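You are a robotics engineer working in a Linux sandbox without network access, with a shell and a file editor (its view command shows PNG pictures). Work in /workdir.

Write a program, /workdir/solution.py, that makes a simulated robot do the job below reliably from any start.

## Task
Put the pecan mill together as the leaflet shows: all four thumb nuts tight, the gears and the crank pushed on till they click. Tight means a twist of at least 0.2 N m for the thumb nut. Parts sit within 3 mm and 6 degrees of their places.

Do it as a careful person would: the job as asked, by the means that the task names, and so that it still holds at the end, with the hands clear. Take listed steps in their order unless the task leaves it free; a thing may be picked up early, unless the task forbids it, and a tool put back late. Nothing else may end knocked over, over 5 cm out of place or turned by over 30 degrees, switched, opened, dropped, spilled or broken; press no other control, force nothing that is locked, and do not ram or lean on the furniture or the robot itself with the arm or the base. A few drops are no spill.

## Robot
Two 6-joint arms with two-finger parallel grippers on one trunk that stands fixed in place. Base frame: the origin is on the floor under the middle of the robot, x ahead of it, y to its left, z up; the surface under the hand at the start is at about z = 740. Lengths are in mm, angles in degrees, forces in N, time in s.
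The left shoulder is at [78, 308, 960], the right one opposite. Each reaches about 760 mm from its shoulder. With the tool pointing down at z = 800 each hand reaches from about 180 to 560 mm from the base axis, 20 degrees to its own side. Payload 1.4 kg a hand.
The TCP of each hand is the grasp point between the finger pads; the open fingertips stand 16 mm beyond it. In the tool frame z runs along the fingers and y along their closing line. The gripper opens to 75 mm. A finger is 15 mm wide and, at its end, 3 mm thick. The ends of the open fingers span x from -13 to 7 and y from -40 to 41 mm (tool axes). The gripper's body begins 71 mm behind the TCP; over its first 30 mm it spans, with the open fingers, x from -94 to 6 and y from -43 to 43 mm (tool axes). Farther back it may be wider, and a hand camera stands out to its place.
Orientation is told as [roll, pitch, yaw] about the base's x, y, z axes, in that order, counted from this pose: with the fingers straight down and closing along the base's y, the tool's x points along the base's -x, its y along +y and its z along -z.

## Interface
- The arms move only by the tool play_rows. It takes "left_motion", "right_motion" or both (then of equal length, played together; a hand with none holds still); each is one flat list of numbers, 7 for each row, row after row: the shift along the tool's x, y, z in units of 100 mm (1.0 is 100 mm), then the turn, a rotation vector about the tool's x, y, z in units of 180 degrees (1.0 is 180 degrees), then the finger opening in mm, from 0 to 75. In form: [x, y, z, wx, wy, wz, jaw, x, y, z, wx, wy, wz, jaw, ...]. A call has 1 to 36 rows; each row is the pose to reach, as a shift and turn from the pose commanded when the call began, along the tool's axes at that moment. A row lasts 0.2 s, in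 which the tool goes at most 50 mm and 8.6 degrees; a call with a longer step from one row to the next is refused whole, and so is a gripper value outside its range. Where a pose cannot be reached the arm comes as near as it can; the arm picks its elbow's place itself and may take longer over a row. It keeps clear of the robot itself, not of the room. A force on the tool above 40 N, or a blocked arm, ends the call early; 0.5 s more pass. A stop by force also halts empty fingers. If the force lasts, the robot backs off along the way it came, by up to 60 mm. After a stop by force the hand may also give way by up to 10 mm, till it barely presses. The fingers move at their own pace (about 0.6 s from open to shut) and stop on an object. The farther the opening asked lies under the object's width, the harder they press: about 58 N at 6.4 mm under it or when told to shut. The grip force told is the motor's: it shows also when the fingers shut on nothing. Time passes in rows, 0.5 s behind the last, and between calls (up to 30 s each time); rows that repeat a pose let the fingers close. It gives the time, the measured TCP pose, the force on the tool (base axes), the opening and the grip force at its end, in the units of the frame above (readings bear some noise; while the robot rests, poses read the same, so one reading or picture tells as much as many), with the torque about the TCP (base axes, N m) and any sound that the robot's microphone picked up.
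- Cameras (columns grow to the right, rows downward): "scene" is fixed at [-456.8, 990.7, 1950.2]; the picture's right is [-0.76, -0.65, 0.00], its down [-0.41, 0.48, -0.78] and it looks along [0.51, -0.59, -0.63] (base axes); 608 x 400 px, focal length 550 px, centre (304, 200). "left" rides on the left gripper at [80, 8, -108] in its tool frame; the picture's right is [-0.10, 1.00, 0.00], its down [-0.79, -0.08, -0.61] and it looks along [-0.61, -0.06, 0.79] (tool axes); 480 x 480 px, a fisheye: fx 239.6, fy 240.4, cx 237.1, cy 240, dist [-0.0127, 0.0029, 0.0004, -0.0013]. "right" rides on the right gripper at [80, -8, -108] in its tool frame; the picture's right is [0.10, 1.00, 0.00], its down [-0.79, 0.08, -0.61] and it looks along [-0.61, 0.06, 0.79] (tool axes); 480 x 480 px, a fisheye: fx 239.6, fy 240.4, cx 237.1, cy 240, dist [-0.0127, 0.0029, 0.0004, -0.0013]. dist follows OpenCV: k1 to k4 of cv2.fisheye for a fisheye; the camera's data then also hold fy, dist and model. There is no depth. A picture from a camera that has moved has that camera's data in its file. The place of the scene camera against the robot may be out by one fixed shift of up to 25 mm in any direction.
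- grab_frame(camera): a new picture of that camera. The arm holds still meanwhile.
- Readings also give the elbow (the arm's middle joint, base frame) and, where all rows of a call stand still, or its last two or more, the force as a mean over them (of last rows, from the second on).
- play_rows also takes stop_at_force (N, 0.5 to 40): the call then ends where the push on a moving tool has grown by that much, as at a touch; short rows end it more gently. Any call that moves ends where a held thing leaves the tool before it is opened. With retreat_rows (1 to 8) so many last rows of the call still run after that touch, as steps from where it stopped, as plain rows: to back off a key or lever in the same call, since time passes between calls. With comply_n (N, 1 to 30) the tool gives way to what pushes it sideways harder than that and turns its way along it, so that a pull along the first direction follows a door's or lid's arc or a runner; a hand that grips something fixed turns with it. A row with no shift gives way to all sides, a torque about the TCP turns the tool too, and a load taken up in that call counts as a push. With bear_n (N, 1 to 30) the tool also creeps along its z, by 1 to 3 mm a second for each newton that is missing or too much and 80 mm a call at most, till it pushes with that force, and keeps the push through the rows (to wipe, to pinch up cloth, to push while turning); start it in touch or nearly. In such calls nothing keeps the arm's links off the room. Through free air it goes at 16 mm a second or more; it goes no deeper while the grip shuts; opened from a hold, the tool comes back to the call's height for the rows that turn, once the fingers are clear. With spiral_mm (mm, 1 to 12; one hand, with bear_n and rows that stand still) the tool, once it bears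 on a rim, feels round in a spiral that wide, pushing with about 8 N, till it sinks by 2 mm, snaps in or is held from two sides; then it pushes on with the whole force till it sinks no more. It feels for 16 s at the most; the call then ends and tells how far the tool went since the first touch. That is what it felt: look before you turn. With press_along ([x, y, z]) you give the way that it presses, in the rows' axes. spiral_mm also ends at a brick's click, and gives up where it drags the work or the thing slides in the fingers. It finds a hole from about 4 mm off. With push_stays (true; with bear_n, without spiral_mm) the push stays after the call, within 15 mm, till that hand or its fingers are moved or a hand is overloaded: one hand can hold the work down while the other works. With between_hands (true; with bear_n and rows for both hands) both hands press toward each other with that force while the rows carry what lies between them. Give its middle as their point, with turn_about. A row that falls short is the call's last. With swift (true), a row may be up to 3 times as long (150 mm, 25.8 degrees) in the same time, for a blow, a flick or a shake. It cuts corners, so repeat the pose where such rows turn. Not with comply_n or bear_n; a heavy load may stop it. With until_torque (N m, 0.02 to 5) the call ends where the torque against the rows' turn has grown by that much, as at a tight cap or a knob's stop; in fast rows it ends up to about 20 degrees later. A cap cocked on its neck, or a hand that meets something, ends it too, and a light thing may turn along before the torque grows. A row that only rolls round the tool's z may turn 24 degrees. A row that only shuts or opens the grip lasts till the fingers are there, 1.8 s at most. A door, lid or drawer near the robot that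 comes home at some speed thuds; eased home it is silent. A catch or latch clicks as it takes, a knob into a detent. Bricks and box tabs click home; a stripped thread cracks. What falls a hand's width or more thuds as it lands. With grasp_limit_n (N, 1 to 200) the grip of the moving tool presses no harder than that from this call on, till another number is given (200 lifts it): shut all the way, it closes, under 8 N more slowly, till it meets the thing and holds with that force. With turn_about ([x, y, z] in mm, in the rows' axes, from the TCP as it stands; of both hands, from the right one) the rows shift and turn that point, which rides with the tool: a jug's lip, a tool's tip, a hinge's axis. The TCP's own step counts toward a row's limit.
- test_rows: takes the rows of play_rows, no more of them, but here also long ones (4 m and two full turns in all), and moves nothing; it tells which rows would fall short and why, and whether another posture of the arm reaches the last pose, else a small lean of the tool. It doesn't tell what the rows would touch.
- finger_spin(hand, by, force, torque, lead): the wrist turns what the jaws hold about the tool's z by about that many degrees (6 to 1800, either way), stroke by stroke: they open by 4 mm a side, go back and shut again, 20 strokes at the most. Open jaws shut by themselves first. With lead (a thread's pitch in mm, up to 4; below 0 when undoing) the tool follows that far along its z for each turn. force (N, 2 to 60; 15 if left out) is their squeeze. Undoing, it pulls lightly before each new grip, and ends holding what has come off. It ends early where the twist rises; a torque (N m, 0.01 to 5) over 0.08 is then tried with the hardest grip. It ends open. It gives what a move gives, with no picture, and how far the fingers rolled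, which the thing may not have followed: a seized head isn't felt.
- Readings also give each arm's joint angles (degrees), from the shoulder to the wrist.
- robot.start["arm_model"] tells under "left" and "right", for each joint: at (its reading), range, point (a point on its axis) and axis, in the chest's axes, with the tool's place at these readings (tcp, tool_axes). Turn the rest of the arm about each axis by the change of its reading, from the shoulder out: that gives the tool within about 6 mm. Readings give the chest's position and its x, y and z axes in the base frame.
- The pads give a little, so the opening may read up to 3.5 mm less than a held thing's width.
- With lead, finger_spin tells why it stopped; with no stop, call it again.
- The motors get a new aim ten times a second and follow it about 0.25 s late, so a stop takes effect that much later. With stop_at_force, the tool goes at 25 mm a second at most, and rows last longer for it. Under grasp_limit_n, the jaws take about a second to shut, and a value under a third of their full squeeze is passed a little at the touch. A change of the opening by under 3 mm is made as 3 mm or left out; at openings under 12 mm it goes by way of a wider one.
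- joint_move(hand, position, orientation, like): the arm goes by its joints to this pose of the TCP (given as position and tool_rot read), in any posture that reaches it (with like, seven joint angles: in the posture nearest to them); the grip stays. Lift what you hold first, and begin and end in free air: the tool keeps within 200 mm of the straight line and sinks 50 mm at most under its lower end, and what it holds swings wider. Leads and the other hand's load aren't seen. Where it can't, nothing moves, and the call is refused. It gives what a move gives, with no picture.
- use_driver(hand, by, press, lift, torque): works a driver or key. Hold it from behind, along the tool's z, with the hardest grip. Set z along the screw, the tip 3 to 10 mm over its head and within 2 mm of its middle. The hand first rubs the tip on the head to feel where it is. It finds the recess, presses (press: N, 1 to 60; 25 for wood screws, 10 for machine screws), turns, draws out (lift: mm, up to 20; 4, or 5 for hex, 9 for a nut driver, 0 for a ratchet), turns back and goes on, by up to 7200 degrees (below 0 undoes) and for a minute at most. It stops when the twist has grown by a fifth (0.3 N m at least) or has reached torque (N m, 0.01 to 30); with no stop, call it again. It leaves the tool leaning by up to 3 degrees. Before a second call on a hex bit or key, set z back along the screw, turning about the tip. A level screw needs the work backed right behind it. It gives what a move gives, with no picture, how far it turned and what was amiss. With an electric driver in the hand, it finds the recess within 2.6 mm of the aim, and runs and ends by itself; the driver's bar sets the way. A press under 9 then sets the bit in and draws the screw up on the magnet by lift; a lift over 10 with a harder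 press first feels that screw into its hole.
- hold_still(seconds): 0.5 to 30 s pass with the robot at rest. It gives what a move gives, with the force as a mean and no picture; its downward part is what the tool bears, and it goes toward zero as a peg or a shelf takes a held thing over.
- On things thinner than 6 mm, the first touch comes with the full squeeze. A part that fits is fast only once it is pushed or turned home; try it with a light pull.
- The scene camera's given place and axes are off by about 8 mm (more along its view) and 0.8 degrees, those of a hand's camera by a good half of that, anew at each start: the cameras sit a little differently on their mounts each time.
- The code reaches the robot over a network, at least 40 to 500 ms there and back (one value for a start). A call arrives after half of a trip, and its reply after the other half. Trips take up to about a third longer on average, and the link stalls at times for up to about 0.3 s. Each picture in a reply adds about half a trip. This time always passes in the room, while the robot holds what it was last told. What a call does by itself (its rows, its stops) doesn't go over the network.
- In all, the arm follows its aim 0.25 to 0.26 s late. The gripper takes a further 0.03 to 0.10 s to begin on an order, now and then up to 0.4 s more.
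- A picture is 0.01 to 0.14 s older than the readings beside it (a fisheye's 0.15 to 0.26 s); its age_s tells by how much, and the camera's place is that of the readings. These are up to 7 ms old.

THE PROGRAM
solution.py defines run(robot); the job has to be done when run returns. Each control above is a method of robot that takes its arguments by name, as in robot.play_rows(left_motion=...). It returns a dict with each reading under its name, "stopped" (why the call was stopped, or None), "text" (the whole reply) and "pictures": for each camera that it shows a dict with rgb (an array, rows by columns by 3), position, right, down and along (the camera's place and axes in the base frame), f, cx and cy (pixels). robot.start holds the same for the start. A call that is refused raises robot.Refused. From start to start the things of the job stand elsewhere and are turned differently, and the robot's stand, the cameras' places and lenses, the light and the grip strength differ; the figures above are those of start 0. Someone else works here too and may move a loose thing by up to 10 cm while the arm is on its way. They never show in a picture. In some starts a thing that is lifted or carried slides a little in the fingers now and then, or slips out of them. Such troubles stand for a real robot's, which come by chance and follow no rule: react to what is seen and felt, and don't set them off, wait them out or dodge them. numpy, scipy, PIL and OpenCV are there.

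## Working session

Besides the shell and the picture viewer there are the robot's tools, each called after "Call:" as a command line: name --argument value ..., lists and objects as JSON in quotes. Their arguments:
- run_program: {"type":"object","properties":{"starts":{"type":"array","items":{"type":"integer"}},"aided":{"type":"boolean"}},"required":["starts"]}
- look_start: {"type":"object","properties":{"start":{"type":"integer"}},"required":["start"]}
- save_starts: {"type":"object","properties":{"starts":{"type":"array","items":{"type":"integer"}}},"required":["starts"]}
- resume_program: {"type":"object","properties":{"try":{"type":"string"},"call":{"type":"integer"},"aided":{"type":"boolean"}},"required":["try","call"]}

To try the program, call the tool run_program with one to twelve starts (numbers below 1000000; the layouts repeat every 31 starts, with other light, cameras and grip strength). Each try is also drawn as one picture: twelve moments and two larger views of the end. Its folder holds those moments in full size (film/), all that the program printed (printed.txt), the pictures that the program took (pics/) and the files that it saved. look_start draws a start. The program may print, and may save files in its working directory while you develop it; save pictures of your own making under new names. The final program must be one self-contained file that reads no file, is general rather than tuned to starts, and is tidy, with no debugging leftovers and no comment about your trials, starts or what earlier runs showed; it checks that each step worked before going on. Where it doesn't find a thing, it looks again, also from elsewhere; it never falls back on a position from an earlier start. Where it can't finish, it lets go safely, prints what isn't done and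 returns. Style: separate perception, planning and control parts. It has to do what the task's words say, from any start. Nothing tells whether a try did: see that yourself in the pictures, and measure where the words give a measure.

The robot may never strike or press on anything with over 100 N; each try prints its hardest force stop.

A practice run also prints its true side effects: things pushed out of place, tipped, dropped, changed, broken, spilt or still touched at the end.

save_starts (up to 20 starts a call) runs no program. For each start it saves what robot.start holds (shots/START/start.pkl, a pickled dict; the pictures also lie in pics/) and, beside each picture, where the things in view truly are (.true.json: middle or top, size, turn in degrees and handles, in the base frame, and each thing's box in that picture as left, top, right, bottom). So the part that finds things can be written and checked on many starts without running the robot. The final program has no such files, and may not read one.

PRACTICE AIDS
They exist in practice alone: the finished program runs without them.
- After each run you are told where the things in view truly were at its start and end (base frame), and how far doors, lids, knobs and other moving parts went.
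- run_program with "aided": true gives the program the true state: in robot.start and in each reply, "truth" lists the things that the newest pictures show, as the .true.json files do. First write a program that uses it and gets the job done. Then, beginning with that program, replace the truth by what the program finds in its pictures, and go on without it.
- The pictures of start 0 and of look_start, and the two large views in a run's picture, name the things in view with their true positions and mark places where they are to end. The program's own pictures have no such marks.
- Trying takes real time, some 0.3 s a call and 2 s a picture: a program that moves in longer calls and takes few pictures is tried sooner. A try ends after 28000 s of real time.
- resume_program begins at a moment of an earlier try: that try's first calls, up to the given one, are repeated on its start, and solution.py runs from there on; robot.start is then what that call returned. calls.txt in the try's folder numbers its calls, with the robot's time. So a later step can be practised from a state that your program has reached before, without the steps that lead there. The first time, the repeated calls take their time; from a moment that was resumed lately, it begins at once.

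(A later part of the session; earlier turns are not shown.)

```bash
cd /workdir; cat src/43_finder.py src/44_sights.py; cat dev/w.py
```

```text
# ---------------------------------------------------------------- perception: finding parts

PAINTS = ("grey", "silver", "black", "white", "blue", "brass", "brown", "wooden")
LAYERS = np.array([4.0, 13.0, 22.0, 31.0, 42.0])
CELL = 4.0


def ramp(value, zero, one):
    return np.clip((value - zero) / (one - zero), 0, 1)


def paint_maps(view, window=np.s_[:, :]):
    """For each pixel and each of the paints, how well they agree: from 0 to 255."""
    light, red, blue = cv2.split(view.tint(window))
    rgb = np.float32(view.rgb[window]) + 8
    bluish = np.maximum(ramp(blue, 0.4, 0.55), ramp(rgb[..., 2] / rgb[..., 0], 1.1, 1.3) * ramp(red, -0.15, -0.25))
    grey = ramp(blue, 0.05, 0.15) * ramp(blue, 0.55, 0.42) * ramp(red, -0.01, -0.08)
    black = np.maximum(grey * ramp(light, 0.0, -0.35), ramp(light, -0.7, -1.1) * ramp(blue, -0.3, -0.1) * ramp(red, 0.25, 0.1))
    white = ramp(blue, 0.02, 0.11) * (1 - bluish) * ramp(red, 0.01, -0.05) * ramp(light, -0.7, -0.25)
    brown = ramp(red + 0.55 * blue, 0.02, 0.06) * ramp(light, -0.05, -0.2) * ramp(red, 0.35, 0.25) * ramp(blue, -0.2, -0.08)
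    wooden = ramp(abs(light), 0.12, 0.35) * ramp(blue, 0.13, 0.06) * ramp(blue, -0.6, -0.4) * ramp(red, 0.4, 0.3)
    return np.uint8(255 * np.dstack([grey, grey, black, white, bluish, ramp(blue, -0.3, -0.55), brown, wooden]))


def sight_lines(view, screens, rim=0):
    """The pixels that are taken neither by the hand nor by the screens (shapes with their places on the bench)."""
    mask, there = np.zeros_like(view.open_sight, np.uint8), inv(view.camera)
    for shape, place in screens:
        mask |= silhouette(view, shape, there @ place)
    return view.open_sight & (cv2.dilate(mask, np.ones((2 * rim + 1,) * 2)) == 0)


@lru_cache(maxsize=None)
def stencils(kind, rest):
    """For each turn of a lying part, weights on the cells round it: for its paints inside it, against them beside it."""
    place, period = kind.rests[rest]
    half = int(np.hypot(*apply(place, kind.shape.corners)[:, :2].T).max() / CELL) + 5
    grid = np.stack(np.meshgrid(*[CELL * np.arange(-half, half + 1)] * 2, LAYERS, indexing="ij"), axis=-1)
    coats = {paint: Shape([Piece(p.corners) for p in kind.shape.pieces if p.paint == paint])
             for paint in {p.paint for p in kind.shape.pieces} - {None}}
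    found = {}
    for yaw in np.arange(0, max(period, 1), 15 if half < 22 else 10):
        points = apply(inv(spin(Z, yaw) @ place), grid.reshape(-1, 3))
        found[yaw] = []
        for paint, coat in coats.items():
            depth = coat.depth(points).reshape(grid.shape[:-1])
            inside = ramp(depth, 1.5, -1.5)
            beside = (depth.min(axis=2, keepdims=True) > 7) & (depth < 15) & inside.any(axis=(0, 1))
            weights = (inside / inside.sum() - beside / beside.sum()) / len(coats)
            found[yaw] += [(PAINTS.index(paint), layer, np.float32(weights[..., layer]))
                           for layer in range(len(LAYERS)) if weights[..., layer].any()]
    return found


Guess = namedtuple("Guess", "score kind place usual")


class PaintVotes:
    """For cells above a stretch of the bench, the share of the pictures that show each paint there."""

    def __init__(self, views, screens, low=(100, -720), high=(900, 720)):
        self.grid = bench_grid(CELL, TABLE + LAYERS, low, high).astype(np.float32)
        votes, seen = np.zeros(self.grid.shape[:-1] + (len(PAINTS),), np.float32), np.float32(0.02)
        for view in views:
            points = apply(np.float32(inv(view.camera)), self.grid)
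            pixels = view.project(points)
            weight = view.sample(pixels, np.uint8(sight_lines(view, screens)))
            weight *= (250 / np.linalg.norm(points, axis=-1)) ** 4
            votes += weight[..., None] * view.sample(pixels, paint_maps(view))
            seen = seen + weight
        self.shares = np.ascontiguousarray((votes / (255 * seen[..., None])).transpose(3, 2, 0, 1))

    def guesses(self, kind, count):
        """The likeliest spots for a kind of part; for each the ways that it may lie there, the best first."""
        ways = [(rest, yaw) for rest in range(len(kind.rests)) for yaw in stencils(kind, rest)]
        scores = np.array([sum(cv2.filter2D(self.shares[paint, layer], -1, weights)
                               for paint, layer, weights in stencils(kind, rest)[yaw]) for rest, yaw in ways])
        best = scores.max(axis=0)
        peaks = np.argwhere((best >= cv2.dilate(best, np.ones((9, 9)))) & (best > 0.1))
        for i, j in peaks[np.argsort(-best[tuple(peaks.T)])[:count]]:
            near = np.s_[max(i - 4, 0):i + 5, max(j - 4, 0):j + 5]
            spots = self.grid[near][:, :, 0, :2].reshape(-1, 2)
            guesses = [Guess(score[near].max(), kind, flat_pose(*spots[score[near].argmax()], yaw, TABLE) @ kind.rests[rest].place,
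                             rest == 0)
                       for (rest, yaw), score in zip(ways, scores)]
            yield sorted((g for g in guesses if g.score > 0.6 * best[i, j]), key=lambda g: -g.score)


def screens_for(view, things):
    there = inv(view.camera)
    return [view.hand] + [(shape, there @ place, 1.0) for shape, place in things]


def near_things(things, spot, reach=170):
    return [(shape, place) for shape, place in things if np.linalg.norm(apply(place, shape.centre) - spot) < shape.radius + reach]


def best_views(views, shape, place, things, count):
    """The pictures that show a thing the largest and least hidden."""
    points = apply(place, shape.centre + 0.6 * (shape.corners[::len(shape.corners) // 8] - shape.centre))
    rated = []
    for view in views:
        camera = view.camera
        clear = view.sample(view.project(apply(inv(camera), points)), np.uint8(view.open_sight))[:] > 0
        for screen, at in things:
            clear &= ~screen.hides(apply(inv(at), points), apply(inv(at), camera[:3, 3]), 3.0)
        rated.append(clear.mean() ** 2 / np.linalg.norm(camera[:3, 3] - points.mean(axis=0)))
    return [views[k] for k in np.argsort(rated)[::-1][:count] if rated[k] > 1 / 900]


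def paint_match(view, shape, place, screens):
    """By how much more a shape's paints show within its outline than round it."""
    whole = silhouette(view, shape, place)
    window = cv2.dilate(whole, np.ones((13, 13)))
    x, y, w, h = cv2.boundingRect(window)
    crop, sight = np.s_[y:y + h, x:x + w], view.open_sight.copy()
    for screen, at, _ in screens[1:]:
        sight &= (silhouette(view, screen, at) == 0) | (at[2, 3] > place[2, 3])
    around = (window > cv2.dilate(whole, np.ones((5, 5))))[crop] & sight[crop]
    if not around.any():
        return 0.0
    maps, matches = paint_maps(view, crop) / 255, []
    for paint in {p.paint for p in shape.pieces} - {None}:
        within = (silhouette(view, shape, place, [p for p in shape.pieces if p.paint == paint]) & sight)[crop] > 0
        if within.any():
            shown = maps[..., PAINTS.index(paint)]
            matches.append(shown[within].mean() - shown[around].mean())
    return np.mean(matches or [0.0])


Find = namedtuple("Find", "score kind place sightings")


def measure(kind, start, views, screens, calibration):
    """Fits a lying part in several pictures at once, and rates how well it matches them: above 1 is a match."""
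    shape, place = kind.shape, start
    doubts = [calibration.doubt(view, start) for view in views]
    for reach, sideways, yaw in ((9, 6, 6), (4, 1.5, 1.5)):
        loose = bench_doubt(place, sideways, min(sideways, kind.lift), yaw)
        fits = [search_shape(view, shape, inv(view.camera) @ place, doubt + loose, hidden, reach)
                for view, doubt, hidden in zip(views, doubts, screens)]
        measures = [(view.camera @ fit.place, (fit_noise(fit) + doubt) / (fit.score + 0.01) ** 2)
                    for view, fit, doubt in zip(views, fits, doubts)]
        place = merge(start, bench_doubt(start, 20, kind.lift, 20, 0.02), measures)
        if np.mean(sorted(fit.score for fit in fits)[-3:]) < 0.55 * kind.pass_mark:
            return Find(0.0, kind, start, [])
    best = sorted(zip(views, fits, screens), key=lambda seen: -seen[1].score)[:3]
    score = np.mean([fit.score + 0.3 * paint_match(view, shape, fit.place, hidden) for view, fit, hidden in best])
    return Find(score / kind.pass_mark, kind, place, list(zip(views, fits)))


def examine(guesses, views, things, calibration):
    """Tries the ways that a part may lie at a spot against the edges in the best pictures."""
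    kind, spot = guesses[0].kind, guesses[0].place
    things = near_things(things, spot[:3, 3])
    views = best_views(views, kind.shape, spot, things, 5)
    if len(views) < 2:
        return Find(0.0, kind, spot, [])
    screens = [screens_for(view, things) for view in views]

    def promise(guess):
        return 0.5 * guess.score + 0.05 * guess.usual + np.mean([
            likely_shifts(view, kind.shape, inv(view.camera) @ guess.place, hidden, 9, 1)[0][1]
            for view, hidden in zip(views[:3], screens)])

    rivals, finds = sorted(guesses[:24], key=promise, reverse=True) if len(guesses) > 1 else guesses, []
    while rivals and len(finds) < 3 and (not finds or finds[0][0].score > 0):
        finds.append((measure(kind, rivals[0].place, views, screens, calibration), rivals[0]))
        rivals = [g for g in rivals if gap(g.place, finds[-1][1].place @ kind.turns)[1].min() > 40]
    return max(finds, key=lambda tried: tried[0].score * (1 + 0.04 * tried[1].usual))[0]


def overlaps(kind, place, things):
    core = apply(place, kind.shape.centre + 0.7 * (kind.balls[:, :3] - kind.shape.centre))
    return any(np.mean(shape.depth(apply(inv(at), core)) < 7) > 0.3 for shape, at in near_things(things, place[:3, 3], 60))


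def find_parts(kind, count, votes, views, things, calibration):
    """Up to so many matches or near matches for a kind of part, apart from the things that are known."""
    finds = []
    for guesses in votes.guesses(kind, 8 + 4 * count):
        taken = things + [(kind.shape, find.place) for find in finds if find.score > 1.08]
        if len(taken) == len(things) + count:
            break
        if not overlaps(kind, guesses[0].place, taken):
            finds.append(examine(guesses, views, taken, calibration))
    chosen = []
    for find in sorted(finds, key=lambda find: -find.score):
        if find.score > 0.75 and not overlaps(kind, find.place, things + [(kind.shape, other.place) for other in chosen]):
            chosen.append(find)
    return chosen[:count]


def bare_share(views, screens):
    """For each cell of the bench, the share of the pictures that show nothing there but wood or the screens."""
    grid = bench_grid(CELL)[:, :, 0]
    votes = seen = 0.1
    for view in views:
        light, red, blue = cv2.split(view.tint(np.s_[:, :]))
        rough = cv2.morphologyEx(light, cv2.MORPH_GRADIENT, np.ones((3, 3)))
        bare = ramp(rough, 0.22, 0.12) * ramp(abs(blue + 0.05), 0.2, 0.13) * ramp(abs(red + 0.5 * blue), 0.07, 0.04)
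        points = apply(inv(view.camera), grid)
        pixels = view.project(points)
        weight = view.sample(pixels, np.uint8(sight_lines(view, screens, 5))) * np.minimum(1, 330 / np.linalg.norm(points, axis=-1)) ** 4
        votes, seen = votes + weight * view.sample(pixels, cv2.erode(bare, np.ones((3, 3)))), seen + weight
    return votes / seen
# ---------------------------------------------------------------- perception: taking stock, and close looks

def take_stock(views, wanted, bench, calibration, around=None):
    """Looks for so many parts of each kind, all over the bench or round a spot.

    Returns the finds, and the spots at which something nearly matched.
    """
    things = bench.things() + [(CHEST, np.eye(4))]
    window = () if around is None else (around[:2] - 220, around[:2] + 220)
    votes, found, doubtful = PaintVotes(views, [things[0], things[-1]], *window), [], []
    for kind, count in wanted.items():
        finds = find_parts(kind, count, votes, views, things, calibration)
        sure = [find for find in finds if find.score > 1]
        found, things = found + sure, things + [(kind.shape, find.place) for find in sure]
        doubtful += [find.place[:3, 3] for find in finds if find.score <= 1]
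    return found, doubtful


def settle(finds, calibration):
    """Calibrates the arms on found parts as well, and gives the places that follow."""
    marks = [Landmark(find.place, find.kind.lift) for find in finds]
    for mark, find in zip(marks, finds):
        for view, fit in find.sightings:
            if fit.score > 0.45:
                calibration.add(view, mark, fit)
    calibration.solve(3)
    return [mark.place for mark in marks]


def least_seen(views, bench, count, around=None):
    """The free spots within reach, or round a spot, that the pictures show the worst."""
    grid, things = bench_grid(CELL, TABLE + 10)[:, :, 0], bench.things() + [(CHEST, np.eye(4))]
    seen = 0.0
    for view in views:
        points = apply(inv(view.camera), grid)
        seen = seen + view.sample(view.project(points), np.uint8(sight_lines(view, things))) / np.linalg.norm(points, axis=-1) ** 4
    near = np.min([np.linalg.norm(CELLS - arm_base(side)[:2], axis=-1) for side in SIGNS], axis=0) < 750
    near &= around is None or np.linalg.norm(CELLS - around[:2], axis=-1) < 170
    taken = np.any([footprint(thing) for thing in things[:-1]], axis=0)
    free = near & (distance_transform_edt(~bench.top) < 120 / CELL) & (distance_transform_edt(~taken) > 12 / CELL)
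    seen = np.where(free & (bench.clutter[0][0].depth(grid.reshape(-1, 3) + 40 * Z).reshape(free.shape) > 0), seen, np.inf)
    for _ in range(count):
        spot = grid[np.unravel_index(seen.argmin(), seen.shape)]
        seen = np.where(np.linalg.norm(grid - spot, axis=-1) < 130, np.inf, seen)
        yield spot


def sight_part(view, kind, place, things, doubt):
    """Where a part is, near a place, by one picture from close by; and how well it matches: above 1 is a match."""
    screens = screens_for(view, near_things(things, place[:3, 3]))
    fit = search_shape(view, kind.shape, inv(view.camera) @ place, doubt, screens, 24)
    score = (fit.score + 0.3 * paint_match(view, kind.shape, fit.place, screens)) / kind.pass_mark
    note(view, f"{kind.name} {score:.2f} {fit.count}", (kind.shape, fit.place, screens))  #D
    return view.camera @ fit.place, score


def sight_held(view, kind, tool, doubt, usual):
    """The hand's pose in the axes of the part that it holds, its match, and whether the part has slid in the fingers.

    The doubt says how far the given pose may be out along the camera's line of sight, and in its lean.
    """
    guess, carry, screens = inv(tool @ view.arm.mount), adjoint(tool @ spin(Y, -36)), [view.hand]
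    reaches, doubt = (4, 3, 2) if kind.shape.radius < 30 else (10, 6, 3, 2), min(doubt, 1)
    best = kept = fit_shape(view, kind.shape, guess, carry @ spread(2, 0.5, 1.4 * doubt, 1.5, 3 * doubt, 1.5) @ carry.T, screens, reaches)
    for angle in (0, 12, -12, 24, -24, 36, -36) if kept.score < 0.85 * usual else ():
        turned = inv(view.arm.mount) @ spin(Y, angle) @ inv(tool)
        slid = search_shape(view, kind.shape, turned, carry @ spread(6, 0.6, 6, 2, 6, 2) @ carry.T, screens, 20)
        best = max(best, slid._replace(score=slid.score - 0.08 - abs(angle) / 600), key=lambda fit: fit.score)
    return inv(view.arm.mount @ best.place), best.score, best is not kept


def sight_grip(view, kind, grip, tool, fingers, things):
    """The pose of another hand, which stands at a tool pose, in the axes of the part that it holds; and its match."""
    doubt = adjoint(grip) @ spread(5, 1, 5, 1.5, 5, 1.5) @ adjoint(grip).T
    seen, match = max((sight_part(view, kind, tool @ spin(Y, angle) @ inv(grip), things + [(fingers, tool)], doubt)
                       for angle in (0, 7, -7, 14, -14)), key=lambda sight: sight[1])
    return inv(seen) @ tool, match


FRAME_WITH_HOPPER = Shape(frame_pieces() + [piece.moved(shift(z=TOP)) for piece in hopper_pieces()], 4.0)


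def sight_mill(view, bench, calibration, held=(), sideways=3.0, yaw=1.0):
    """Where the mill stands by one picture from close by, and how well it matches."""
    shape = FRAME_WITH_HOPPER if HOPPER_SEAT in bench.seated else FRAME
    screens = screens_for(view, near_things(bench.things(HOPPER_SEAT)[1:], bench.mill[:3, 3]) + list(held))
    guess, doubt = inv(view.camera) @ bench.mill, calibration.doubt(view, bench.mill) + bench_doubt(bench.mill, sideways, 0.5, yaw)
    fit = fit_shape(view, shape, guess, doubt, screens, (8, 5, 3, 2, 2))
    for angle in (0, -4 * yaw, 4 * yaw):
        if fit.score < 0.55:
            start = likely_shifts(view, shape, guess @ spin(Z, angle), screens, 36, 1)[0][0]
            fit = max(fit, fit_shape(view, shape, guess, 4 * doubt, screens, (10, 6, 3, 2, 2), start), key=lambda f: f.score)
    note(view, f"mill {fit.score:.2f} {fit.count}", (shape, fit.place, screens), *[(s, inv(view.camera) @ p, [view.hand]) for s, p in held])  #D
    return view.camera @ fit.place, fit.score
# dev wrapper
import pickle,time,traceback,glob,io,sys
np.set_printoptions(precision=1,suppress=True,linewidth=250)
class DEV: calls=0; t=0; pics=0; shop=None; truth={}; resume=None; skip=(); aided=False; last=None
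class DevStop(BaseException): pass
def count_call(reply):
    DEV.calls+=1
    if reply: DEV.t=reply['time']; DEV.t0=getattr(DEV,'t0',DEV.t)
    if reply and DEV.t-DEV.t0>getattr(DEV,'limit',2700): raise DevStop('time')
def _f(x):
    if isinstance(x,(list,tuple)): return '['+' '.join(_f(y) for y in x)+']'
    if isinstance(x,np.ndarray): return '['+' '.join(f'{v:.1f}' for v in x.ravel())+']'
    return str(x)
def log(*a,trace=False):
    s=f'{DEV.t:5.0f} '+' '.join(_f(x) for x in a)
    if trace: s+=' @'+'>'.join(f.name for f in traceback.extract_tb(sys.exc_info()[2])[1:])
    open('log.txt','a').write(s+'\n')
    if a[0]=='TROUBLE':
        DEV.troubles=getattr(DEV,'troubles',0)+1
        if DEV.troubles>getattr(DEV,'patience',9): raise DevStop('troubles')
def note(v,tag,*items):
    im=cv2.resize(np.clip(v.rgb[:,:,::-1]*1.15,0,255).astype(np.uint8),None,fx=2,fy=2,interpolation=cv2.INTER_CUBIC)
    for k,it in enumerate(items):
        p,t=visible_edges(v,it[0],it[1],it[2] if len(it)>2 else ())
        for u,w in (v.project(apply(it[1],p))+.5)*2-.5: cv2.circle(im,(int(u*8),int(w*8)),5,[(0,255,0),(255,255,0),(255,0,255)][k%3],-1,cv2.LINE_AA,3)
    cv2.putText(im,f'{DEV.t:.0f} {tag}',(5,25),0,.8,(255,255,255),2); cv2.imwrite(f'n{DEV.t:04.0f}_{DEV.pics:03d}.jpg',im,[1,80]); DEV.pics+=1
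def _truth(shop,names):
    if not DEV.aided: return []
    DEV.calls+=1; t=shop.link.robot.grab_frame(camera='scene')['truth']; t=t['things'] if isinstance(t,dict) else t
    return [x for x in t if any(n in x['name'] for n in names)]
def true_mill_now(shop): return [(t['centre'],t['yaw'],t['tilt']) for t in _truth(shop,['mill frame'])]
def true_seat(shop,seat,stop):
    T=_truth(shop,['mill frame',seat.kind.name]); f=[t for t in T if 'frame' in t['name']]
    if not f: return ''
    W=flat_pose(*f[0]['centre'][:2],f[0]['yaw'],740)@shift(0,4,0); want=apply(stop,seat.kind.shape.centre)
    c=[(apply(inv(W),t['centre']),round(wrap(t['yaw']-f[0]['yaw'])),t['tilt'],t['foot_top_z']) for t in T if t is not f[0]]
    return ['TRUE',min(c,key=lambda c:np.linalg.norm(c[0]-want))] if c else ''
def true_nut(shop,seat): return true_seat(shop,seat,seat.place)
def _named():
    G=globals(); N={n:v for n,v in G.items() if isinstance(v,(Kind,Seat,Shape))}
    for k,s in enumerate(LEAFLET): N[f'L{k}']=s
    for n,v in list(N.items()):
        if isinstance(v,Kind): N[n+'.shape']=v.shape
    N.update({n:v for n,v in G.items() if isinstance(v,type)and v.__module__==Kind.__module__}); return N
def _save(shop,k):
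    ids={id(v):n for n,v in _named().items()}; ids[id(shop.link.robot)]='robot'
    class P(pickle.Pickler):
        def persistent_id(s,o): return ids.get(id(o))
    r=shop.link.reply; shop.link.reply={k:v for k,v in r.items() if k not in('pictures','truth')}
    import zlib; b=io.BytesIO(); P(b).dump((shop,DEV.calls)); open(f'state{k:02d}.z','wb').write(zlib.compress(b.getvalue(),1)); shop.link.reply=r
def _load(robot,fn):
    import zlib; N=_named(); N['robot']=robot
    class U(pickle.Unpickler):
        def persistent_load(s,n): return N[n]
    return U(io.BytesIO(zlib.decompress(open(fn,'rb').read()))).load()
def dev_begin(robot,shop,left):
    DEV.aided='truth' in robot.start; DEV.n=len(left)
    if DEV.resume:
        run_,k=DEV.resume; shop,DEV.calls=_load(robot,glob.glob(f'/workdir/runs/{run_}*/state{k:02d}.z')[0]); left=left[k:]
    return shop,left
def dev_step(shop,left):
    while left[0][1].__name__ in DEV.skip and len(left)>1: left.pop(0)
    k=DEV.n-len(left); log('STEP',k,left[0][0],'calls',DEV.calls,'cpu',round(time.process_time()))
    if k: _save(shop,k)
    if k==getattr(DEV,'until',99): dev_end(shop); raise Trouble('dev stop')
def dev_end(shop):
    import resource; log('END cpu',round(time.process_time()),'MB',resource.getrusage(0).ru_maxrss//1024)
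_print=print
def print(*a):
    if not str(a[0]).startswith('Trying'): _print(str(a[0])[:(160 if not str(a[0]).startswith(' ') else 700)])
_Shop=Shop; _run=run
def run(robot):
    global Shop
    if DEV.resume:
        i=Shop.__init__; Shop.__init__=lambda s,r:None
    try: _run(robot)
    except DevStop as e: log('DEVSTOP',e); print('DEVSTOP',e); dev_end(None)
    except Exception: log('CRASH',traceback.format_exc()); print(traceback.format_exc()[-600:])
```

```bash
cd /workdir; for d in runs/038_*; do echo "== $d"; grep -E "TROUBLE|STOP|DEVSTOP|CRASH|END" $d/log.txt | cut -c1-230; grep STEP $d/log.txt | awk '{printf "%s:%s ", $3, $1}'; echo; done
```

```text
== runs/038_start107
  140   STOP right at [12.8 -59.0 148.9 44.4 69.8 -25.3] rows [40.1 -30.7 136.0 42.9 92.7 -96.9] [10.0 -61.4 150.2 45.5 67.2 -19.7] [right hand out of reach, approached as far as the arm can: row 18 (row 18: the arm would meet the
  333   STOP right at [21.2 2.9 135.5 12.5 85.5 70.4] rows [30.1 -6.2 133.6 19.8 91.3 73.8] [19.5 9.3 141.1 31.5 100.3 66.4] [stops so far: 1 stopped in row 20 (right hand): the arm was blocked; the commanded pose is now the measu
  333 TROUBLE the right arm stopped: stopped in row 20 (right hand): the arm was blocked; the commanded pose is now the measured one @put_in>insert>go>travel>follow>play
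  343   STOP right at [21.8 -3.2 129.1 22.3 103.9 65.8] rows [23.1 0.4 130.3 26.6 106.0 68.0] [19.5 9.3 141.1 31.5 99.4 66.4] [stops so far: 2, the hardest at 54 N stopped in row 5 (right hand): the force on the tool passed its li
  343 TROUBLE the right arm stopped: stopped in row 5 (right hand): the force on the tool passed its limit at 54 N (the readings are from after the stop); the commanded pose is now the measured one @put_in>insert>go>travel>follow>
  344   STOP right at [20.6 -3.3 129.5 21.6 101.7 65.4] rows [21.2 -0.7 131.3 23.6 102.8 66.6] [19.5 9.3 141.1 31.5 99.4 67.3] [stops so far: 3, the hardest at 54 N stopped in row 6 (right hand): the force on the tool passed its l
  344 TROUBLE the right arm stopped: stopped in row 6 (right hand): the force on the tool passed its limit at 53 N (the readings are from after the stop); the commanded pose is now the measured one @put_in>insert>go>travel>follow>
  346   STOP right at [19.8 -3.5 130.0 20.9 100.3 65.1] rows [20.3 -0.8 131.6 23.0 101.0 66.2] [19.5 9.3 141.1 31.5 99.4 67.3] [stops so far: 4, the hardest at 54 N stopped in row 6 (right hand): the force on the tool passed its l
  346 TROUBLE the right arm stopped: stopped in row 6 (right hand): the force on the tool passed its limit at 53 N (the readings are from after the stop); the commanded pose is now the measured one @put_in>insert>go>travel>follow>
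  348   STOP right at [19.6 -3.6 130.2 20.6 99.9 64.9] rows [19.8 -0.9 132.0 22.5 100.2 65.9] [19.8 9.3 141.1 31.5 99.4 67.3] [stops so far: 5, the hardest at 54 N stopped in row 6 (right hand): the force on the tool passed its li
  348 TROUBLE the right arm stopped: stopped in row 6 (right hand): the force on the tool passed its limit at 51 N (the readings are from after the stop); the commanded pose is now the measured one @put_in>insert>go>travel>follow>
  349   STOP right at [19.6 -3.8 130.5 20.2 99.7 65.0] rows [19.6 -1.0 132.2 22.1 99.8 65.8] [20.0 9.3 141.1 31.5 99.9 67.3] [stops so far: 6, the hardest at 54 N stopped in row 6 (right hand): the force on the tool passed its lim
  349 TROUBLE the right arm stopped: stopped in row 6 (right hand): the force on the tool passed its limit at 50 N (the readings are from after the stop); the commanded pose is now the measured one @put_in>insert>go>travel>follow>
  355 TROUBLE the catch box has slid in the fingers @clear_away>set_aside>lay_down
  383 END cpu 44 MB 290
0:0 1:144 2:279 
== runs/038_start108
  305   STOP right at [-15.8 64.2 36.0 38.9 95.5 -16.8] rows [-17.6 37.8 89.9 -1.6 92.4 5.3] [-15.5 64.2 33.9 39.5 95.8 -17.1] [stops so far: 1 stopped in row 9 (right hand): the arm was blocked; the commanded pose is now the meas
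  393 TROUBLE the fingers have missed the brass gear @stand_mill>move_aside>take>close_in
  417 TROUBLE the fingers have missed the brass gear @stand_mill>move_aside>take>close_in
  440 TROUBLE the fingers have missed the brass gear @stand_mill>move_aside>take>close_in
  454 TROUBLE the brass gear is not where it was @stand_mill>move_aside>take>close_in
  793 TROUBLE the fingers have missed the hopper @stand_mill>move_aside>take>close_in
  942 TROUBLE the fingers have missed the mill @stand_mill>drag>grasp_mill
  952 END cpu 105 MB 301
0:0 1:324 
== runs/038_start109
 1759 TROUBLE the thumb nut is not where it was @put_in>fetch>take>close_in
 2446   STOP right at [55.6 31.7 118.3 -31.2 125.4 14.5] rows [52.7 30.8 114.9 -42.1 128.1 14.4] [52.2 30.6 114.4 -44.1 128.6 14.4] [right hand out of reach, approached as far as the arm can: row 1 (row 1: the arm would meet the o
 2459 TROUBLE the right arm stopped: out of reach @put_in>press_home>lean>play
 2505   STOP right at [57.4 35.5 123.9 -50.3 128.2 7.5] rows [53.0 33.7 120.0 -61.1 128.4 8.1] [52.5 33.5 119.5 -62.6 128.7 8.1] [stops so far: 1, the hardest at 40 N stopped in row 2 (right hand): the force on the tool passed its
 2510   STOP left at [23.3 12.1 113.6 7.8 60.1 -38.8] rows [26.3 17.7 114.9 31.3 53.7 -36.8] [23.6 13.7 110.1 12.9 59.5 -40.1] [stops so far: 2, the hardest at 40 N stopped in row 10 (left hand): the arm was blocked; the commanded
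 2510 TROUBLE the left arm stopped: stopped in row 10 (left hand): the arm was blocked; the commanded pose is now the measured one @put_in>press_home>release_mill>relax>lean>play
 2520 TROUBLE the right hand finds no way @put_in>insert>go
 2520 TROUBLE the right hand finds no way @put_in>insert>go
 2520 TROUBLE the right hand finds no way @put_in>insert>go
 2520 TROUBLE the right hand finds no way @put_in>insert>go
 2520 TROUBLE the right hand finds no way @clear_away>set_aside>lay_down>go
 2520 TROUBLE the right hand finds no way @clear_away>set_aside>lay_down>go
 2520 TROUBLE the right hand finds no way @clear_away>set_aside>lay_down>go
 2520 TROUBLE the right hand finds no way @clear_away>set_aside>lay_down>go
 2520 TROUBLE the right hand finds no way @clear_away>set_aside>lay_down>go
 2520 TROUBLE the right hand finds no way @clear_away>set_aside>lay_down>go
 2520 END cpu 178 MB 292
0:0 1:152 2:370 3:426 4:460 5:568 6:659 7:775 8:892 9:938 10:995 11:1045 12:1103 13:1323 14:1375 15:1740 16:1848 17:2106 18:2156 19:2375 
== runs/038_start110
  115   STOP left at [44.2 -56.9 150.1 28.2 109.2 15.9] rows [-9.1 -43.0 143.8 35.6 58.8 -34.5] [41.5 -53.6 151.4 35.8 106.0 13.9] [left hand out of reach, approached as far as the arm can: row 28 (row 28: the arm would meet the r
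  562 TROUBLE the blue bearing lies a little elsewhere @put_in>fetch>take>close_in
  575   STOP left at [1.0 10.5 112.8 10.1 90.7 4.6] rows [1.1 22.9 113.3 9.9 90.8 4.8] [37.1 10.2 104.8 41.2 107.1 36.2] [stopped in row 7 (left hand): the held thing left the tool; the commanded pose is now the measured one]
  575 TROUBLE the left arm stopped: stopped in row 7 (left hand): the held thing left the tool; the commanded pose is now the measured one @put_in>insert>go>travel>follow>play
  623 TROUBLE the blue bearing has slid in the fingers @put_in>insert>take_aim
 1416 TROUBLE the thumb nut has slid in the fingers @put_in>insert>take_aim
 1435 TROUBLE the thumb nut has slid in the fingers @put_in>insert>take_aim
 1464 TROUBLE the thumb nut has slid in the fingers @put_in>insert>take_aim
 1506 TROUBLE the thumb nut has slid in the fingers @put_in>insert>take_aim
 1539 TROUBLE the thumb nut has slid in the fingers @put_in>insert>take_aim
 1567 TROUBLE the thumb nut has slid in the fingers @put_in>insert>take_aim
 1567 TROUBLE there is no room for the thumb nut @clear_away>set_aside
 1569 TROUBLE there is no room for the thumb nut @clear_away>set_aside
 1571 TROUBLE there is no room for the thumb nut @clear_away>set_aside
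 1574 TROUBLE there is no room for the thumb nut @clear_away>set_aside
 1576 TROUBLE there is no room for the thumb nut @clear_away>set_aside
 1578 TROUBLE there is no room for the thumb nut @clear_away>set_aside
 1578 DEVSTOP troubles
 1578 END cpu 66 MB 378
0:0 1:157 2:255 3:313 4:336 5:396 6:455 7:515 8:556 9:664 10:773 11:821 12:871 13:1116 14:1168 15:1391 
== runs/038_start111
  675 TROUBLE the silver roller lies a little elsewhere @put_in>fetch>take>close_in
  679 TROUBLE the silver roller lies a little elsewhere @put_in>fetch>take>close_in
  682 TROUBLE no hand can bring the silver roller to its place @put_in>fetch
  686 TROUBLE no hand can bring the silver roller to its place @put_in>fetch
  690 TROUBLE no hand can bring the silver roller to its place @put_in>fetch
  694 TROUBLE no hand can bring the silver roller to its place @put_in>fetch
  701 END cpu 53 MB 277
0:0 1:172 2:286 3:343 4:384 5:513 6:612 7:669 
== runs/038_start112
  509 TROUBLE the right arm is too short @put_in>insert>arrive>glide>follow>straining
  532   STOP right at [34.2 20.1 124.1 4.4 74.5 -23.9] rows [31.7 18.6 125.6 6.4 79.9 -24.5] [34.7 20.5 123.8 3.7 74.0 -23.5] [right hand out of reach, approached as far as the arm can: row 6 (row 6: the arm would meet the other a
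  532 TROUBLE the right arm stopped: out of reach @put_in>fetch>regrasp>lay_down>go>travel>follow>play
  547 TROUBLE no hand can bring the white bearing to its place @put_in>fetch
  551 TROUBLE no hand can bring the white bearing to its place @put_in>fetch
  555 TROUBLE no hand can bring the white bearing to its place @put_in>fetch
  560 TROUBLE no hand can bring the white bearing to its place @put_in>fetch
  570 END cpu 48 MB 254
0:0 1:130 2:382 3:443 4:462 
== runs/038_start113
  238 TROUBLE the catch box is not where it was @put_in>fetch>take>close_in
  333 TROUBLE the catch box has slid in the fingers @put_in>insert>take_aim
  333 TROUBLE the catch box cannot be taken anew @put_in>fetch>regrasp
  333 TROUBLE the catch box cannot be taken anew @put_in>fetch>regrasp
  333 TROUBLE the catch box cannot be taken anew @put_in>fetch>regrasp
  333 TROUBLE the catch box cannot be taken anew @put_in>fetch>regrasp
  333 TROUBLE there is no room for the catch box @clear_away>set_aside
  333 TROUBLE there is no room for the catch box @clear_away>set_aside
  333 TROUBLE there is no room for the catch box @clear_away>set_aside
  333 TROUBLE there is no room for the catch box @clear_away>set_aside
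  333 TROUBLE there is no room for the catch box @clear_away>set_aside
  333 TROUBLE there is no room for the catch box @clear_away>set_aside
  333 END cpu 45 MB 272
0:0 1:149 2:226 
== runs/038_start114
  111   STOP left at [25.4 -66.0 148.2 52.8 78.8 -30.1] rows [47.1 -38.0 139.2 47.5 96.3 -90.9] [19.9 -74.2 151.3 54.9 74.4 -12.7] [left hand out of reach, approached as far as the arm can: row 15 (row 15: the arm would meet the r
 1074 TROUBLE the thumb nut is not where it was @put_in>fetch>take>close_in
 1461 TROUBLE the thumb nut does not come tight @screw_down
 1614 TROUBLE the thumb nut does not come tight @screw_down
 1770 TROUBLE the thumb nut does not come tight @screw_down
 1925 TROUBLE the thumb nut does not come tight @screw_down
 2074 TROUBLE the thumb nut does not come tight @screw_down
 2226 TROUBLE the thumb nut does not come tight @screw_down
 2231 END cpu 66 MB 379
0:0 1:151 2:275 3:342 4:359 5:418 6:485 7:540 8:606 9:664 10:720 11:763 12:847 13:1061 14:1142 
== runs/038_start115
  537   STOP left at [22.1 32.3 85.4 54.1 71.3 -58.7] rows [22.2 32.8 86.0 53.5 71.9 -58.3] [22.2 33.1 86.7 52.6 71.9 -58.3] [left hand out of reach, approached as far as the arm can: row 2 (row 2: the arm would meet the other arm
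  568   STOP left at [22.3 32.2 85.1 54.5 71.5 -58.4] rows [22.3 32.9 85.5 54.1 71.2 -59.3] [22.3 33.2 86.4 52.9 71.2 -59.3] [left hand out of reach, approached as far as the arm can: row 2 (row 2: the arm would meet the other arm
  605   STOP left at [22.2 34.4 87.8 50.1 71.3 -58.9] rows [22.4 34.6 88.2 49.6 71.2 -58.4] [22.4 34.7 88.4 49.3 71.2 -58.4] [left hand out of reach, approached as far as the arm can: row 1 (row 1: the arm would meet the other arm
  621 TROUBLE the white bearing does not go in @put_in>insert
  847 TROUBLE the fingers have missed the silver roller @put_in>fetch>regrasp>hand_over>close_in
  866 TROUBLE the fingers have missed the silver roller @put_in>fetch>regrasp>hand_over>close_in
 2072 TROUBLE no hand can bring the thumb nut to its place @put_in>fetch
 2078 TROUBLE no hand can bring the thumb nut to its place @put_in>fetch
 2083 TROUBLE no hand can bring the thumb nut to its place @put_in>fetch
 2087 TROUBLE no hand can bring the thumb nut to its place @put_in>fetch
 2090 TROUBLE no hand can bring the thumb nut to its place @put_in>fetch
 2094 TROUBLE no hand can bring the thumb nut to its place @put_in>fetch
 2100 END cpu 95 MB 286
0:0 1:156 2:299 3:360 4:391 5:477 6:667 7:802 8:963 9:1018 10:1104 11:1154 12:1215 13:1460 14:1502 15:1766 16:1824 17:2072 
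== runs/038_start116
  582 TROUBLE the black roller lies a little elsewhere @put_in>fetch>take>close_in
 1319 TROUBLE the thumb nut is not where it was @screw_down>confirm
 2716 TROUBLE the thumb nut is not to be found @put_in>fetch
 3010 TROUBLE the thumb nut is not to be found @put_in>fetch
 3292 TROUBLE the thumb nut is not to be found @put_in>fetch
 3573 TROUBLE the thumb nut is not to be found @put_in>fetch
 3605 DEVSTOP time
 3605 END cpu 131 MB 386
0:0 1:162 2:233 3:314 4:342 5:459 6:568 7:662 8:756 9:809 10:874 11:932 12:997 13:1854 14:1902 15:2134 16:2201 17:2433 
== runs/038_start117
  202 TROUBLE the catch box is not where it was @stand_mill>move_aside>take>close_in
  278 TROUBLE there is no room for the catch box @stand_mill>move_aside>set_aside
  278 TROUBLE there is no room for the catch box @stand_mill>set_aside
  278 TROUBLE there is no room for the catch box @stand_mill>set_aside
  278 TROUBLE there is no room for the catch box @stand_mill>set_aside
  278 TROUBLE there is no room for the catch box @stand_mill>set_aside
  278 TROUBLE there is no room for the catch box @clear_away>set_aside
  278 TROUBLE there is no room for the catch box @clear_away>set_aside
  278 TROUBLE there is no room for the catch box @clear_away>set_aside
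  278 TROUBLE there is no room for the catch box @clear_away>set_aside
  278 TROUBLE there is no room for the catch box @clear_away>set_aside
  278 TROUBLE there is no room for the catch box @clear_away>set_aside
  278 END cpu 43 MB 252
0:0 1:165 
== runs/038_start118
  756 TROUBLE the fingers have missed the black roller @put_in>fetch>regrasp>hand_over>close_in
  771 TROUBLE the fingers have missed the black roller @put_in>fetch>regrasp>hand_over>close_in
  786 TROUBLE the fingers have missed the black roller @put_in>fetch>regrasp>hand_over>close_in
 1473 TROUBLE the thumb nut is not where it was @put_in>fetch>take>close_in
 1641 TROUBLE the thumb nut lies a little elsewhere @put_in>fetch>take>close_in
 1644 TROUBLE the thumb nut lies a little elsewhere @put_in>fetch>take>close_in
 2208   STOP right at [54.3 51.0 45.3 81.2 86.7 -51.2] rows [53.3 51.0 44.8 82.2 88.6 -50.6] [53.3 51.7 44.8 82.6 87.7 -50.6] [stopped in row 21 (right hand): the held thing left the tool; the commanded pose is now the measured on
 2488   STOP right at [23.3 37.1 69.8 71.4 89.7 91.5] rows [24.1 33.3 75.3 68.9 88.0 107.6] [24.5 33.3 75.3 68.9 88.0 107.6] [stopped in row 24 (right hand): the held thing left the tool; the commanded pose is now the measured one
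 2845 TROUBLE the brass gear has slid in the fingers @put_in>insert>take_aim
 2859 TROUBLE the brass gear has slid in the fingers @put_in>fetch>regrasp>lay_down
 3013 TROUBLE the brass gear has slid in the fingers @put_in>insert>take_aim
 3273 TROUBLE the crank is not where it was @put_in>fetch>regrasp>hand_over>close_in
 3278 TROUBLE the crank is not where it was @put_in>fetch>regrasp>hand_over>close_in
 3284 TROUBLE the crank is not where it was @put_in>fetch>regrasp>hand_over>close_in
 3289 TROUBLE the crank is not where it was @put_in>fetch>regrasp>hand_over>close_in
 3295 TROUBLE the crank is not where it was @put_in>fetch>regrasp>hand_over>close_in
 3300 TROUBLE the crank is not where it was @put_in>fetch>regrasp>hand_over>close_in
 3300 DEVSTOP troubles
 3300 END cpu 150 MB 476
0:0 1:428 2:508 3:564 4:585 5:650 6:715 7:840 8:959 9:1092 10:1150 11:1190 12:1241 13:1458 14:1688 15:1942 16:1982 17:2229 18:2277 19:2510 20:2688 21:3127 
```

```bash
cd /workdir; cat src/30_vision.py; cat dev/st.py dev/ed.py mk.sh
```

```text
# ---------------------------------------------------------------- perception: pictures and edge fitting

def camera_pose(picture):
    axes = np.column_stack([picture[k] for k in ("right", "down", "along")])
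    return pose(picture["position"], Rotation.from_matrix(axes).as_matrix())


def pixel_grid(columns, rows):
    return np.dstack(np.meshgrid(np.arange(columns), np.arange(rows)))


class View:
    """One picture of a hand's fisheye. Points are given in the camera's axes: right, down, along."""

    def __init__(self, picture, arm, width):
        self.rgb = cv2.GaussianBlur(np.asarray(picture["rgb"], np.uint8), (0, 0), 0.7)
        self.focal = np.array([picture["f"], picture["fy"]])
        self.centre = np.array([picture["cx"], picture["cy"]])
        self.dist = picture["dist"]
        self.size = np.array(self.rgb.shape[1::-1])
        self.arm, self.joints = arm, solve(arm.side, camera_pose(picture) @ inv(arm.told_mount))
        self.fingers = hand_shape(round(width))

    @property
    def camera(self):
        return self.arm.tool(self.joints) @ self.arm.mount

    @property
    def hand(self):
        """The hand as a screen: a shape, its place in the camera's axes, and a margin."""
        return self.fingers, inv(self.arm.mount), 1.5

    @cached_property
    def open_sight(self):
        """The pixels that lie within the lens's circle and are not taken by the hand."""
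        mask = cv2.dilate(silhouette(self, *self.hand[:2]), np.ones((7, 7))) == 0
        pixels = pixel_grid(*self.size)
        return mask & self.covers(pixels) & (self.rays(pixels) @ self.arm.mount[2, :3] > 0.2)

    def on_plane(self, pixels, z=TABLE):
        """Where the rays of pixels meet a level plane; far away for rays that do not."""
        camera = self.camera
        rays = self.rays(pixels) @ camera[:3, :3].T
        return camera[:3, 3] + rays * ((z - camera[2, 3]) / np.minimum(rays[..., 2:], -0.02))

    @cached_property
    def _tint(self):
        red, green, blue = np.moveaxis(np.log(np.float32(self.rgb) + 8), 2, 0)
        tint = np.dstack([(red + green + blue) / 3, red - green, blue - green])
        coarse, spots = tint[::4, ::4], self.on_plane(pixel_grid(*self.size)[::4, ::4])
        bench = self.open_sight[::4, ::4] & (abs(spots[..., 0] - 550) < 400) & (abs(spots[..., 1]) < 900)
        like = bench & (abs(coarse[..., 1] - 0.27) < 0.22) & (coarse[..., 2] < -0.12)
        wood = np.median(coarse[like | (like.sum() < 50)], axis=0)
        for blur in (14, 7):
            weight = np.float32(bench * np.exp(-0.5 * np.sum(((coarse - wood) / (0.35, 0.05, 0.08)) ** 2, axis=2)))[..., None]
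            wood = cv2.GaussianBlur(coarse * weight, (0, 0), blur) + 0.02 * wood
            wood /= cv2.GaussianBlur(weight, (0, 0), blur)[..., None] + 0.02
        return np.int8(np.clip(60 * (tint - cv2.resize(wood, tuple(self.size))), -127, 127))

    def tint(self, window):
        """How much lighter, redder and bluer than the bench's wood around it each pixel is (logarithms)."""
        return self._tint[window] / np.float32(60)

    def _stretch(self, angle):
        return np.polyval(list(self.dist[::-1]) + [1], angle * angle)

    def project(self, points):
        off = np.hypot(points[..., 0], points[..., 1]) + 1e-9
        angle = np.minimum(np.arctan2(off, points[..., 2]), 1.5)
        return self.centre + self.focal * points[..., :2] * (angle * self._stretch(angle) / off)[..., None]

    def rays(self, pixels):
        flat = (np.asarray(pixels, float) - self.centre) / self.focal
        off = np.linalg.norm(flat, axis=-1, keepdims=True) + 1e-9
        angle = off
        for _ in range(4):
            angle = off / self._stretch(angle)
        return np.concatenate([flat / off * np.sin(angle), np.cos(angle)], axis=-1)

    def covers(self, pixels, border=4):
        inside = np.all((pixels > border) & (pixels < self.size - 1 - border), axis=-1)
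        return inside & (np.linalg.norm((pixels - self.centre) / self.focal, axis=-1) < 1.05)

    def sample(self, pixels, image=None):
        pixels = np.asarray(pixels, np.float32)
        grid = pixels.reshape(pixels.shape[0], -1, 2)
        image = self.rgb if image is None else image
        values = cv2.remap(image, grid[..., 0], grid[..., 1], cv2.INTER_LINEAR, borderMode=cv2.BORDER_REPLICATE)
        return np.float32(values).reshape(pixels.shape[:-1] + image.shape[2:])


def visible_edges(view, shape, place, screens=()):
    """The edge points of a shape at a place (camera axes) that neither it nor the screens hide."""
    eye = inv(place)[:3, 3]
    points, tangents = shape.outline(eye)
    keep = view.covers(view.project(apply(place, points)))
    keep &= abs(np.sum(unit(points - eye) * tangents, axis=1)) < 0.97
    keep[keep] = ~shape.hides(points[keep], eye)
    for screen, at, margin in screens:
        there = inv(at)
        keep[keep] = ~screen.hides(apply(there @ place, points[keep]), there[:3, 3], margin)
    return points[keep], tangents[keep]


def edge_geometry(view, place, points, tangents):
    """Pixels of edge points, the edges' normals there, and how a step of the shape moves them along these."""
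    seen = apply(place, points)
    pixels = view.project(seen)
    rates = np.stack([(view.project(seen + 0.01 * place[:3, k]) - pixels) / 0.01 for k in range(3)], axis=-1)
    along = unit(np.einsum("nij,nj->ni", rates, tangents))
    normals = np.c_[-along[:, 1], along[:, 0]]
    pull = np.einsum("ni,nij->nj", normals, rates)
    return pixels, normals, np.c_[pull, np.radians(1) * np.cross(points, pull)]


def edge_strength(view, pixels, normals, reach):
    """Colour contrast across each edge point at half-pixel offsets along its normal."""
    offsets = np.arange(-2 * reach - 2, 2 * reach + 3) / 2
    along = np.c_[normals[:, 1], -normals[:, 0]]
    lines = pixels[:, None] + normals[:, None] * offsets[None, :, None]
    colours = sum(view.sample(lines + k * along[:, None]) for k in (-1.5, 0, 1.5)) / 3
    change = np.linalg.norm(colours[:, 4:] - colours[:, :-4], axis=-1)
    level = np.linalg.norm(colours.mean(axis=1), axis=-1, keepdims=True)
    return offsets[2:-2], change / (0.5 * level + 40)


def find_edges(view, pixels, normals, reach):
    """For each edge point the offsets of the three strongest picture edges near it, and their weights."""
    offsets, strength = edge_strength(view, pixels, normals, reach)
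    before, middle, after = strength[:, :-2], strength[:, 1:-1], strength[:, 2:]
    peaks = np.where((middle > before) & (middle >= after), middle, 0.0)
    best = np.argsort(-peaks, axis=1)[:, :3]
    rows = np.arange(len(pixels))[:, None]
    fine = 0.25 * (before - after) / np.minimum(before - 2 * middle + after, -1e-6)
    weight = np.clip((peaks[rows, best] - 0.04) / 0.16, 0, None)
    return offsets[1:-1][best] + np.clip(fine[rows, best], -0.25, 0.25), np.minimum(weight, weight ** 0.3)


Fit = namedtuple("Fit", "place score count info")


def fit_shape(view, shape, guess, doubt, screens=(), reaches=(10, 6, 3, 2), start=None):
    """Moves a shape from a guessed place (camera axes; doubt: its covariance) onto the picture's edges."""
    place = guess if start is None else start
    prior = np.linalg.inv(doubt)
    for reach in reaches:
        points, tangents = visible_edges(view, shape, place, screens)
        if len(points) < 8:
            return Fit(guess, 0.0, 0, np.zeros((6, 6)))
        pixels, normals, rates = edge_geometry(view, place, points, tangents)
        offsets, weights = find_edges(view, pixels, normals, reach)
        drift, step = pose_step(inv(guess) @ place), np.zeros(6)
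        trust = min(1.0, 40 / len(points))
        for width in np.geomspace(0.6 * reach, max(0.5, 0.2 * reach), 6):
            misses = offsets - (rates @ step)[:, None]
            votes = weights * np.exp(-0.5 * (misses / width) ** 2)
            votes /= votes.sum(axis=1, keepdims=True) + 0.2
            scale = trust / (0.6 * width) ** 2
            info = scale * rates.T @ (rates * votes.sum(axis=1)[:, None])
            step += np.linalg.solve(info + prior, scale * rates.T @ (votes * misses).sum(axis=1) - prior @ (drift + step))
        place = place @ step_pose(step)
    misses = offsets - (rates @ step)[:, None]
    score = np.mean(np.max(np.minimum(weights, 1) * np.exp(-0.5 * (misses / 0.8) ** 2), axis=1))
    return Fit(place, score, len(points), info)


def silhouette(view, shape, place, pieces=None):
    """The part of the picture that a shape, or some pieces of it, cover."""
    mask = np.zeros(tuple(view.size[::-1]), np.uint8)
    for piece in shape.pieces if pieces is None else pieces:
        if len(piece.corners):
            points = apply(place, np.vstack([piece.corners, piece.edges.mean(axis=1)]))
            if points[:, 2].min() > 5:
                cv2.fillConvexPoly(mask, cv2.convexHull(np.round(8 * view.project(points)).astype(np.int32)), 1, shift=3)
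    return mask


def swing(view, place, shape, by):
    """The place that a shape has if the camera is turned till it shows so many pixels farther."""
    ray = unit(apply(place, shape.centre))
    aim = view.rays(view.project(ray) + by)
    return pose(rotation=Rotation.from_rotvec(np.cross(ray, aim)).as_matrix()) @ place


def slide_onto(view, shape, place, evidence, reach):
    """Slides a shape across the picture to where it covers the most evidence (1 for it, -1 against it)."""
    mask = silhouette(view, shape, place)
    x, y, w, h = cv2.boundingRect(mask)
    if not w:
        return place, 0.0
    window = cv2.getRectSubPix(evidence, (w + 2 * reach, h + 2 * reach), (x + (w - 1) / 2, y + (h - 1) / 2))
    _, best, _, at = cv2.minMaxLoc(cv2.matchTemplate(window, np.float32(mask[y:y + h, x:x + w]), cv2.TM_CCORR))
    return swing(view, place, shape, np.array(at) - reach), best


def contrast_maps(rgb):
    """For eight directions, how surely each pixel lies on an edge across that direction."""
    level = 0.5 * np.linalg.norm(rgb, axis=2) + 40
    across, down = [cv2.Sobel(rgb, -1, *axis, scale=0.25) for axis in ((1, 0), (0, 1))]
    xx, xy, yy = [np.sum(a * b, axis=2) / level ** 2 for a, b in ((across, across), (across, down), (down, down))]
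    along = [c * c * xx + 2 * c * s * xy + s * s * yy for c, s in circle(1, 0, 8, arc=(0, 180))[:-1, :2]]
    maps = np.sqrt(np.maximum(np.float32(along), 0))
    return [cv2.GaussianBlur(m, (0, 0), 1.0) for m in np.clip((maps - np.roll(maps, 4, axis=0) - 0.02) / 0.15, 0, 1)]


def likely_shifts(view, shape, place, screens, reach, count=3):
    """The places, slid across the picture by up to so many pixels, where a shape's edges meet the most contrast, and how much."""
    points, tangents = visible_edges(view, shape, place, screens)
    if len(points) < 8:
        return [(place, 0.0)]
    every = len(points) // 150 + 1
    pixels, normals, _ = edge_geometry(view, place, points[::every], tangents[::every])
    pixels = np.round(pixels).astype(int)
    low, span = pixels.min(axis=0), 2 * reach + 1
    maps = contrast_maps(view.sample(pixel_grid(*np.ptp(pixels, axis=0) + span) + low - reach))
    turns = np.round(np.arctan2(normals[:, 1], normals[:, 0]) / np.pi * len(maps)).astype(int) % len(maps)
    sums = sum(maps[k][y:y + span, x:x + span] for k, (x, y) in zip(turns, pixels - low))
    peaks = np.argwhere(sums >= cv2.dilate(sums, np.ones((5, 5))))
    return [(swing(view, place, shape, (x - reach, y - reach)), sums[y, x] / len(pixels))
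            for y, x in peaks[np.argsort(-sums[tuple(peaks.T)])[:count]]]


def search_shape(view, shape, guess, doubt, screens, reach):
    """Fits a shape that may show up to so many pixels away from where it is guessed."""
    starts = [place for place, _ in likely_shifts(view, shape, guess, screens, reach, 1 + reach // 8)]
    return max((fit_shape(view, shape, guess, doubt, screens, (4, 3, 2), start) for start in starts), key=lambda fit: fit.score)
# load a dev state offline:  shop=state('033_start96',2)
import sys,glob,types,os
os.chdir('/workdir')
M=types.ModuleType('solution'); sys.modules['solution']=M
src='\n'.join(open(f).read() for f in sorted(glob.glob('/workdir/src/*.py')))+open('/workdir/dev/w.py').read()
exec(compile(src,'sol','exec'),globals())
def log(*a,**k): print(*[_f(x) for x in a])
def note(*a): pass
print=_print
def state(run,k): return _load(None,glob.glob(f'/workdir/runs/{run}*/state{k:02d}.z')[0])[0]
import glob
def ed(old,new,count=1):
    hits=[f for f in glob.glob('/workdir/src/*.py')+['/workdir/dev/w.py'] if old in open(f).read()]
    assert len(hits)==1,(old[:60],hits)
    s=open(hits[0]).read(); assert count==0 or s.count(old)==count,(old[:60],s.count(old))
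    open(hits[0],'w').write(s.replace(old,new))
def fn(name,new,indent=''):
    """replace a whole def/class by name"""
    import re
    pat=re.compile(r'^'+indent+r'(def|class) '+name+r'\b.*?(?=^\s*\n(?:\s*\n)*(?:'+(r' {0,%d}'%len(indent))+r')\S|\Z)',re.S|re.M)
    hits=[f for f in glob.glob('/workdir/src/*.py') if pat.search(open(f).read())]
    assert len(hits)==1,(name,hits)
    s=open(hits[0]).read(); assert len(pat.findall(s))==1,name
    open(hits[0],'w').write(pat.sub(lambda m:new.strip('\n')+'\n' if new.strip() else '',s))
#!/bin/bash
# usage: mk.sh            -> final solution.py (debug lines stripped)
#        mk.sh w 'stmt'   -> dev build with dev/w.py and extra statements
cd /workdir
if [ $# = 0 ]; then (for f in src/*.py; do grep -v '  #D$' $f; echo; echo; done) | python3 -c "import sys;print(sys.stdin.read().rstrip())" > solution.py
else (for f in src/*.py; do cat $f; echo; echo; done; cat dev/$1.py; echo "$2") > solution.py; fi
python3 -m py_compile solution.py
```

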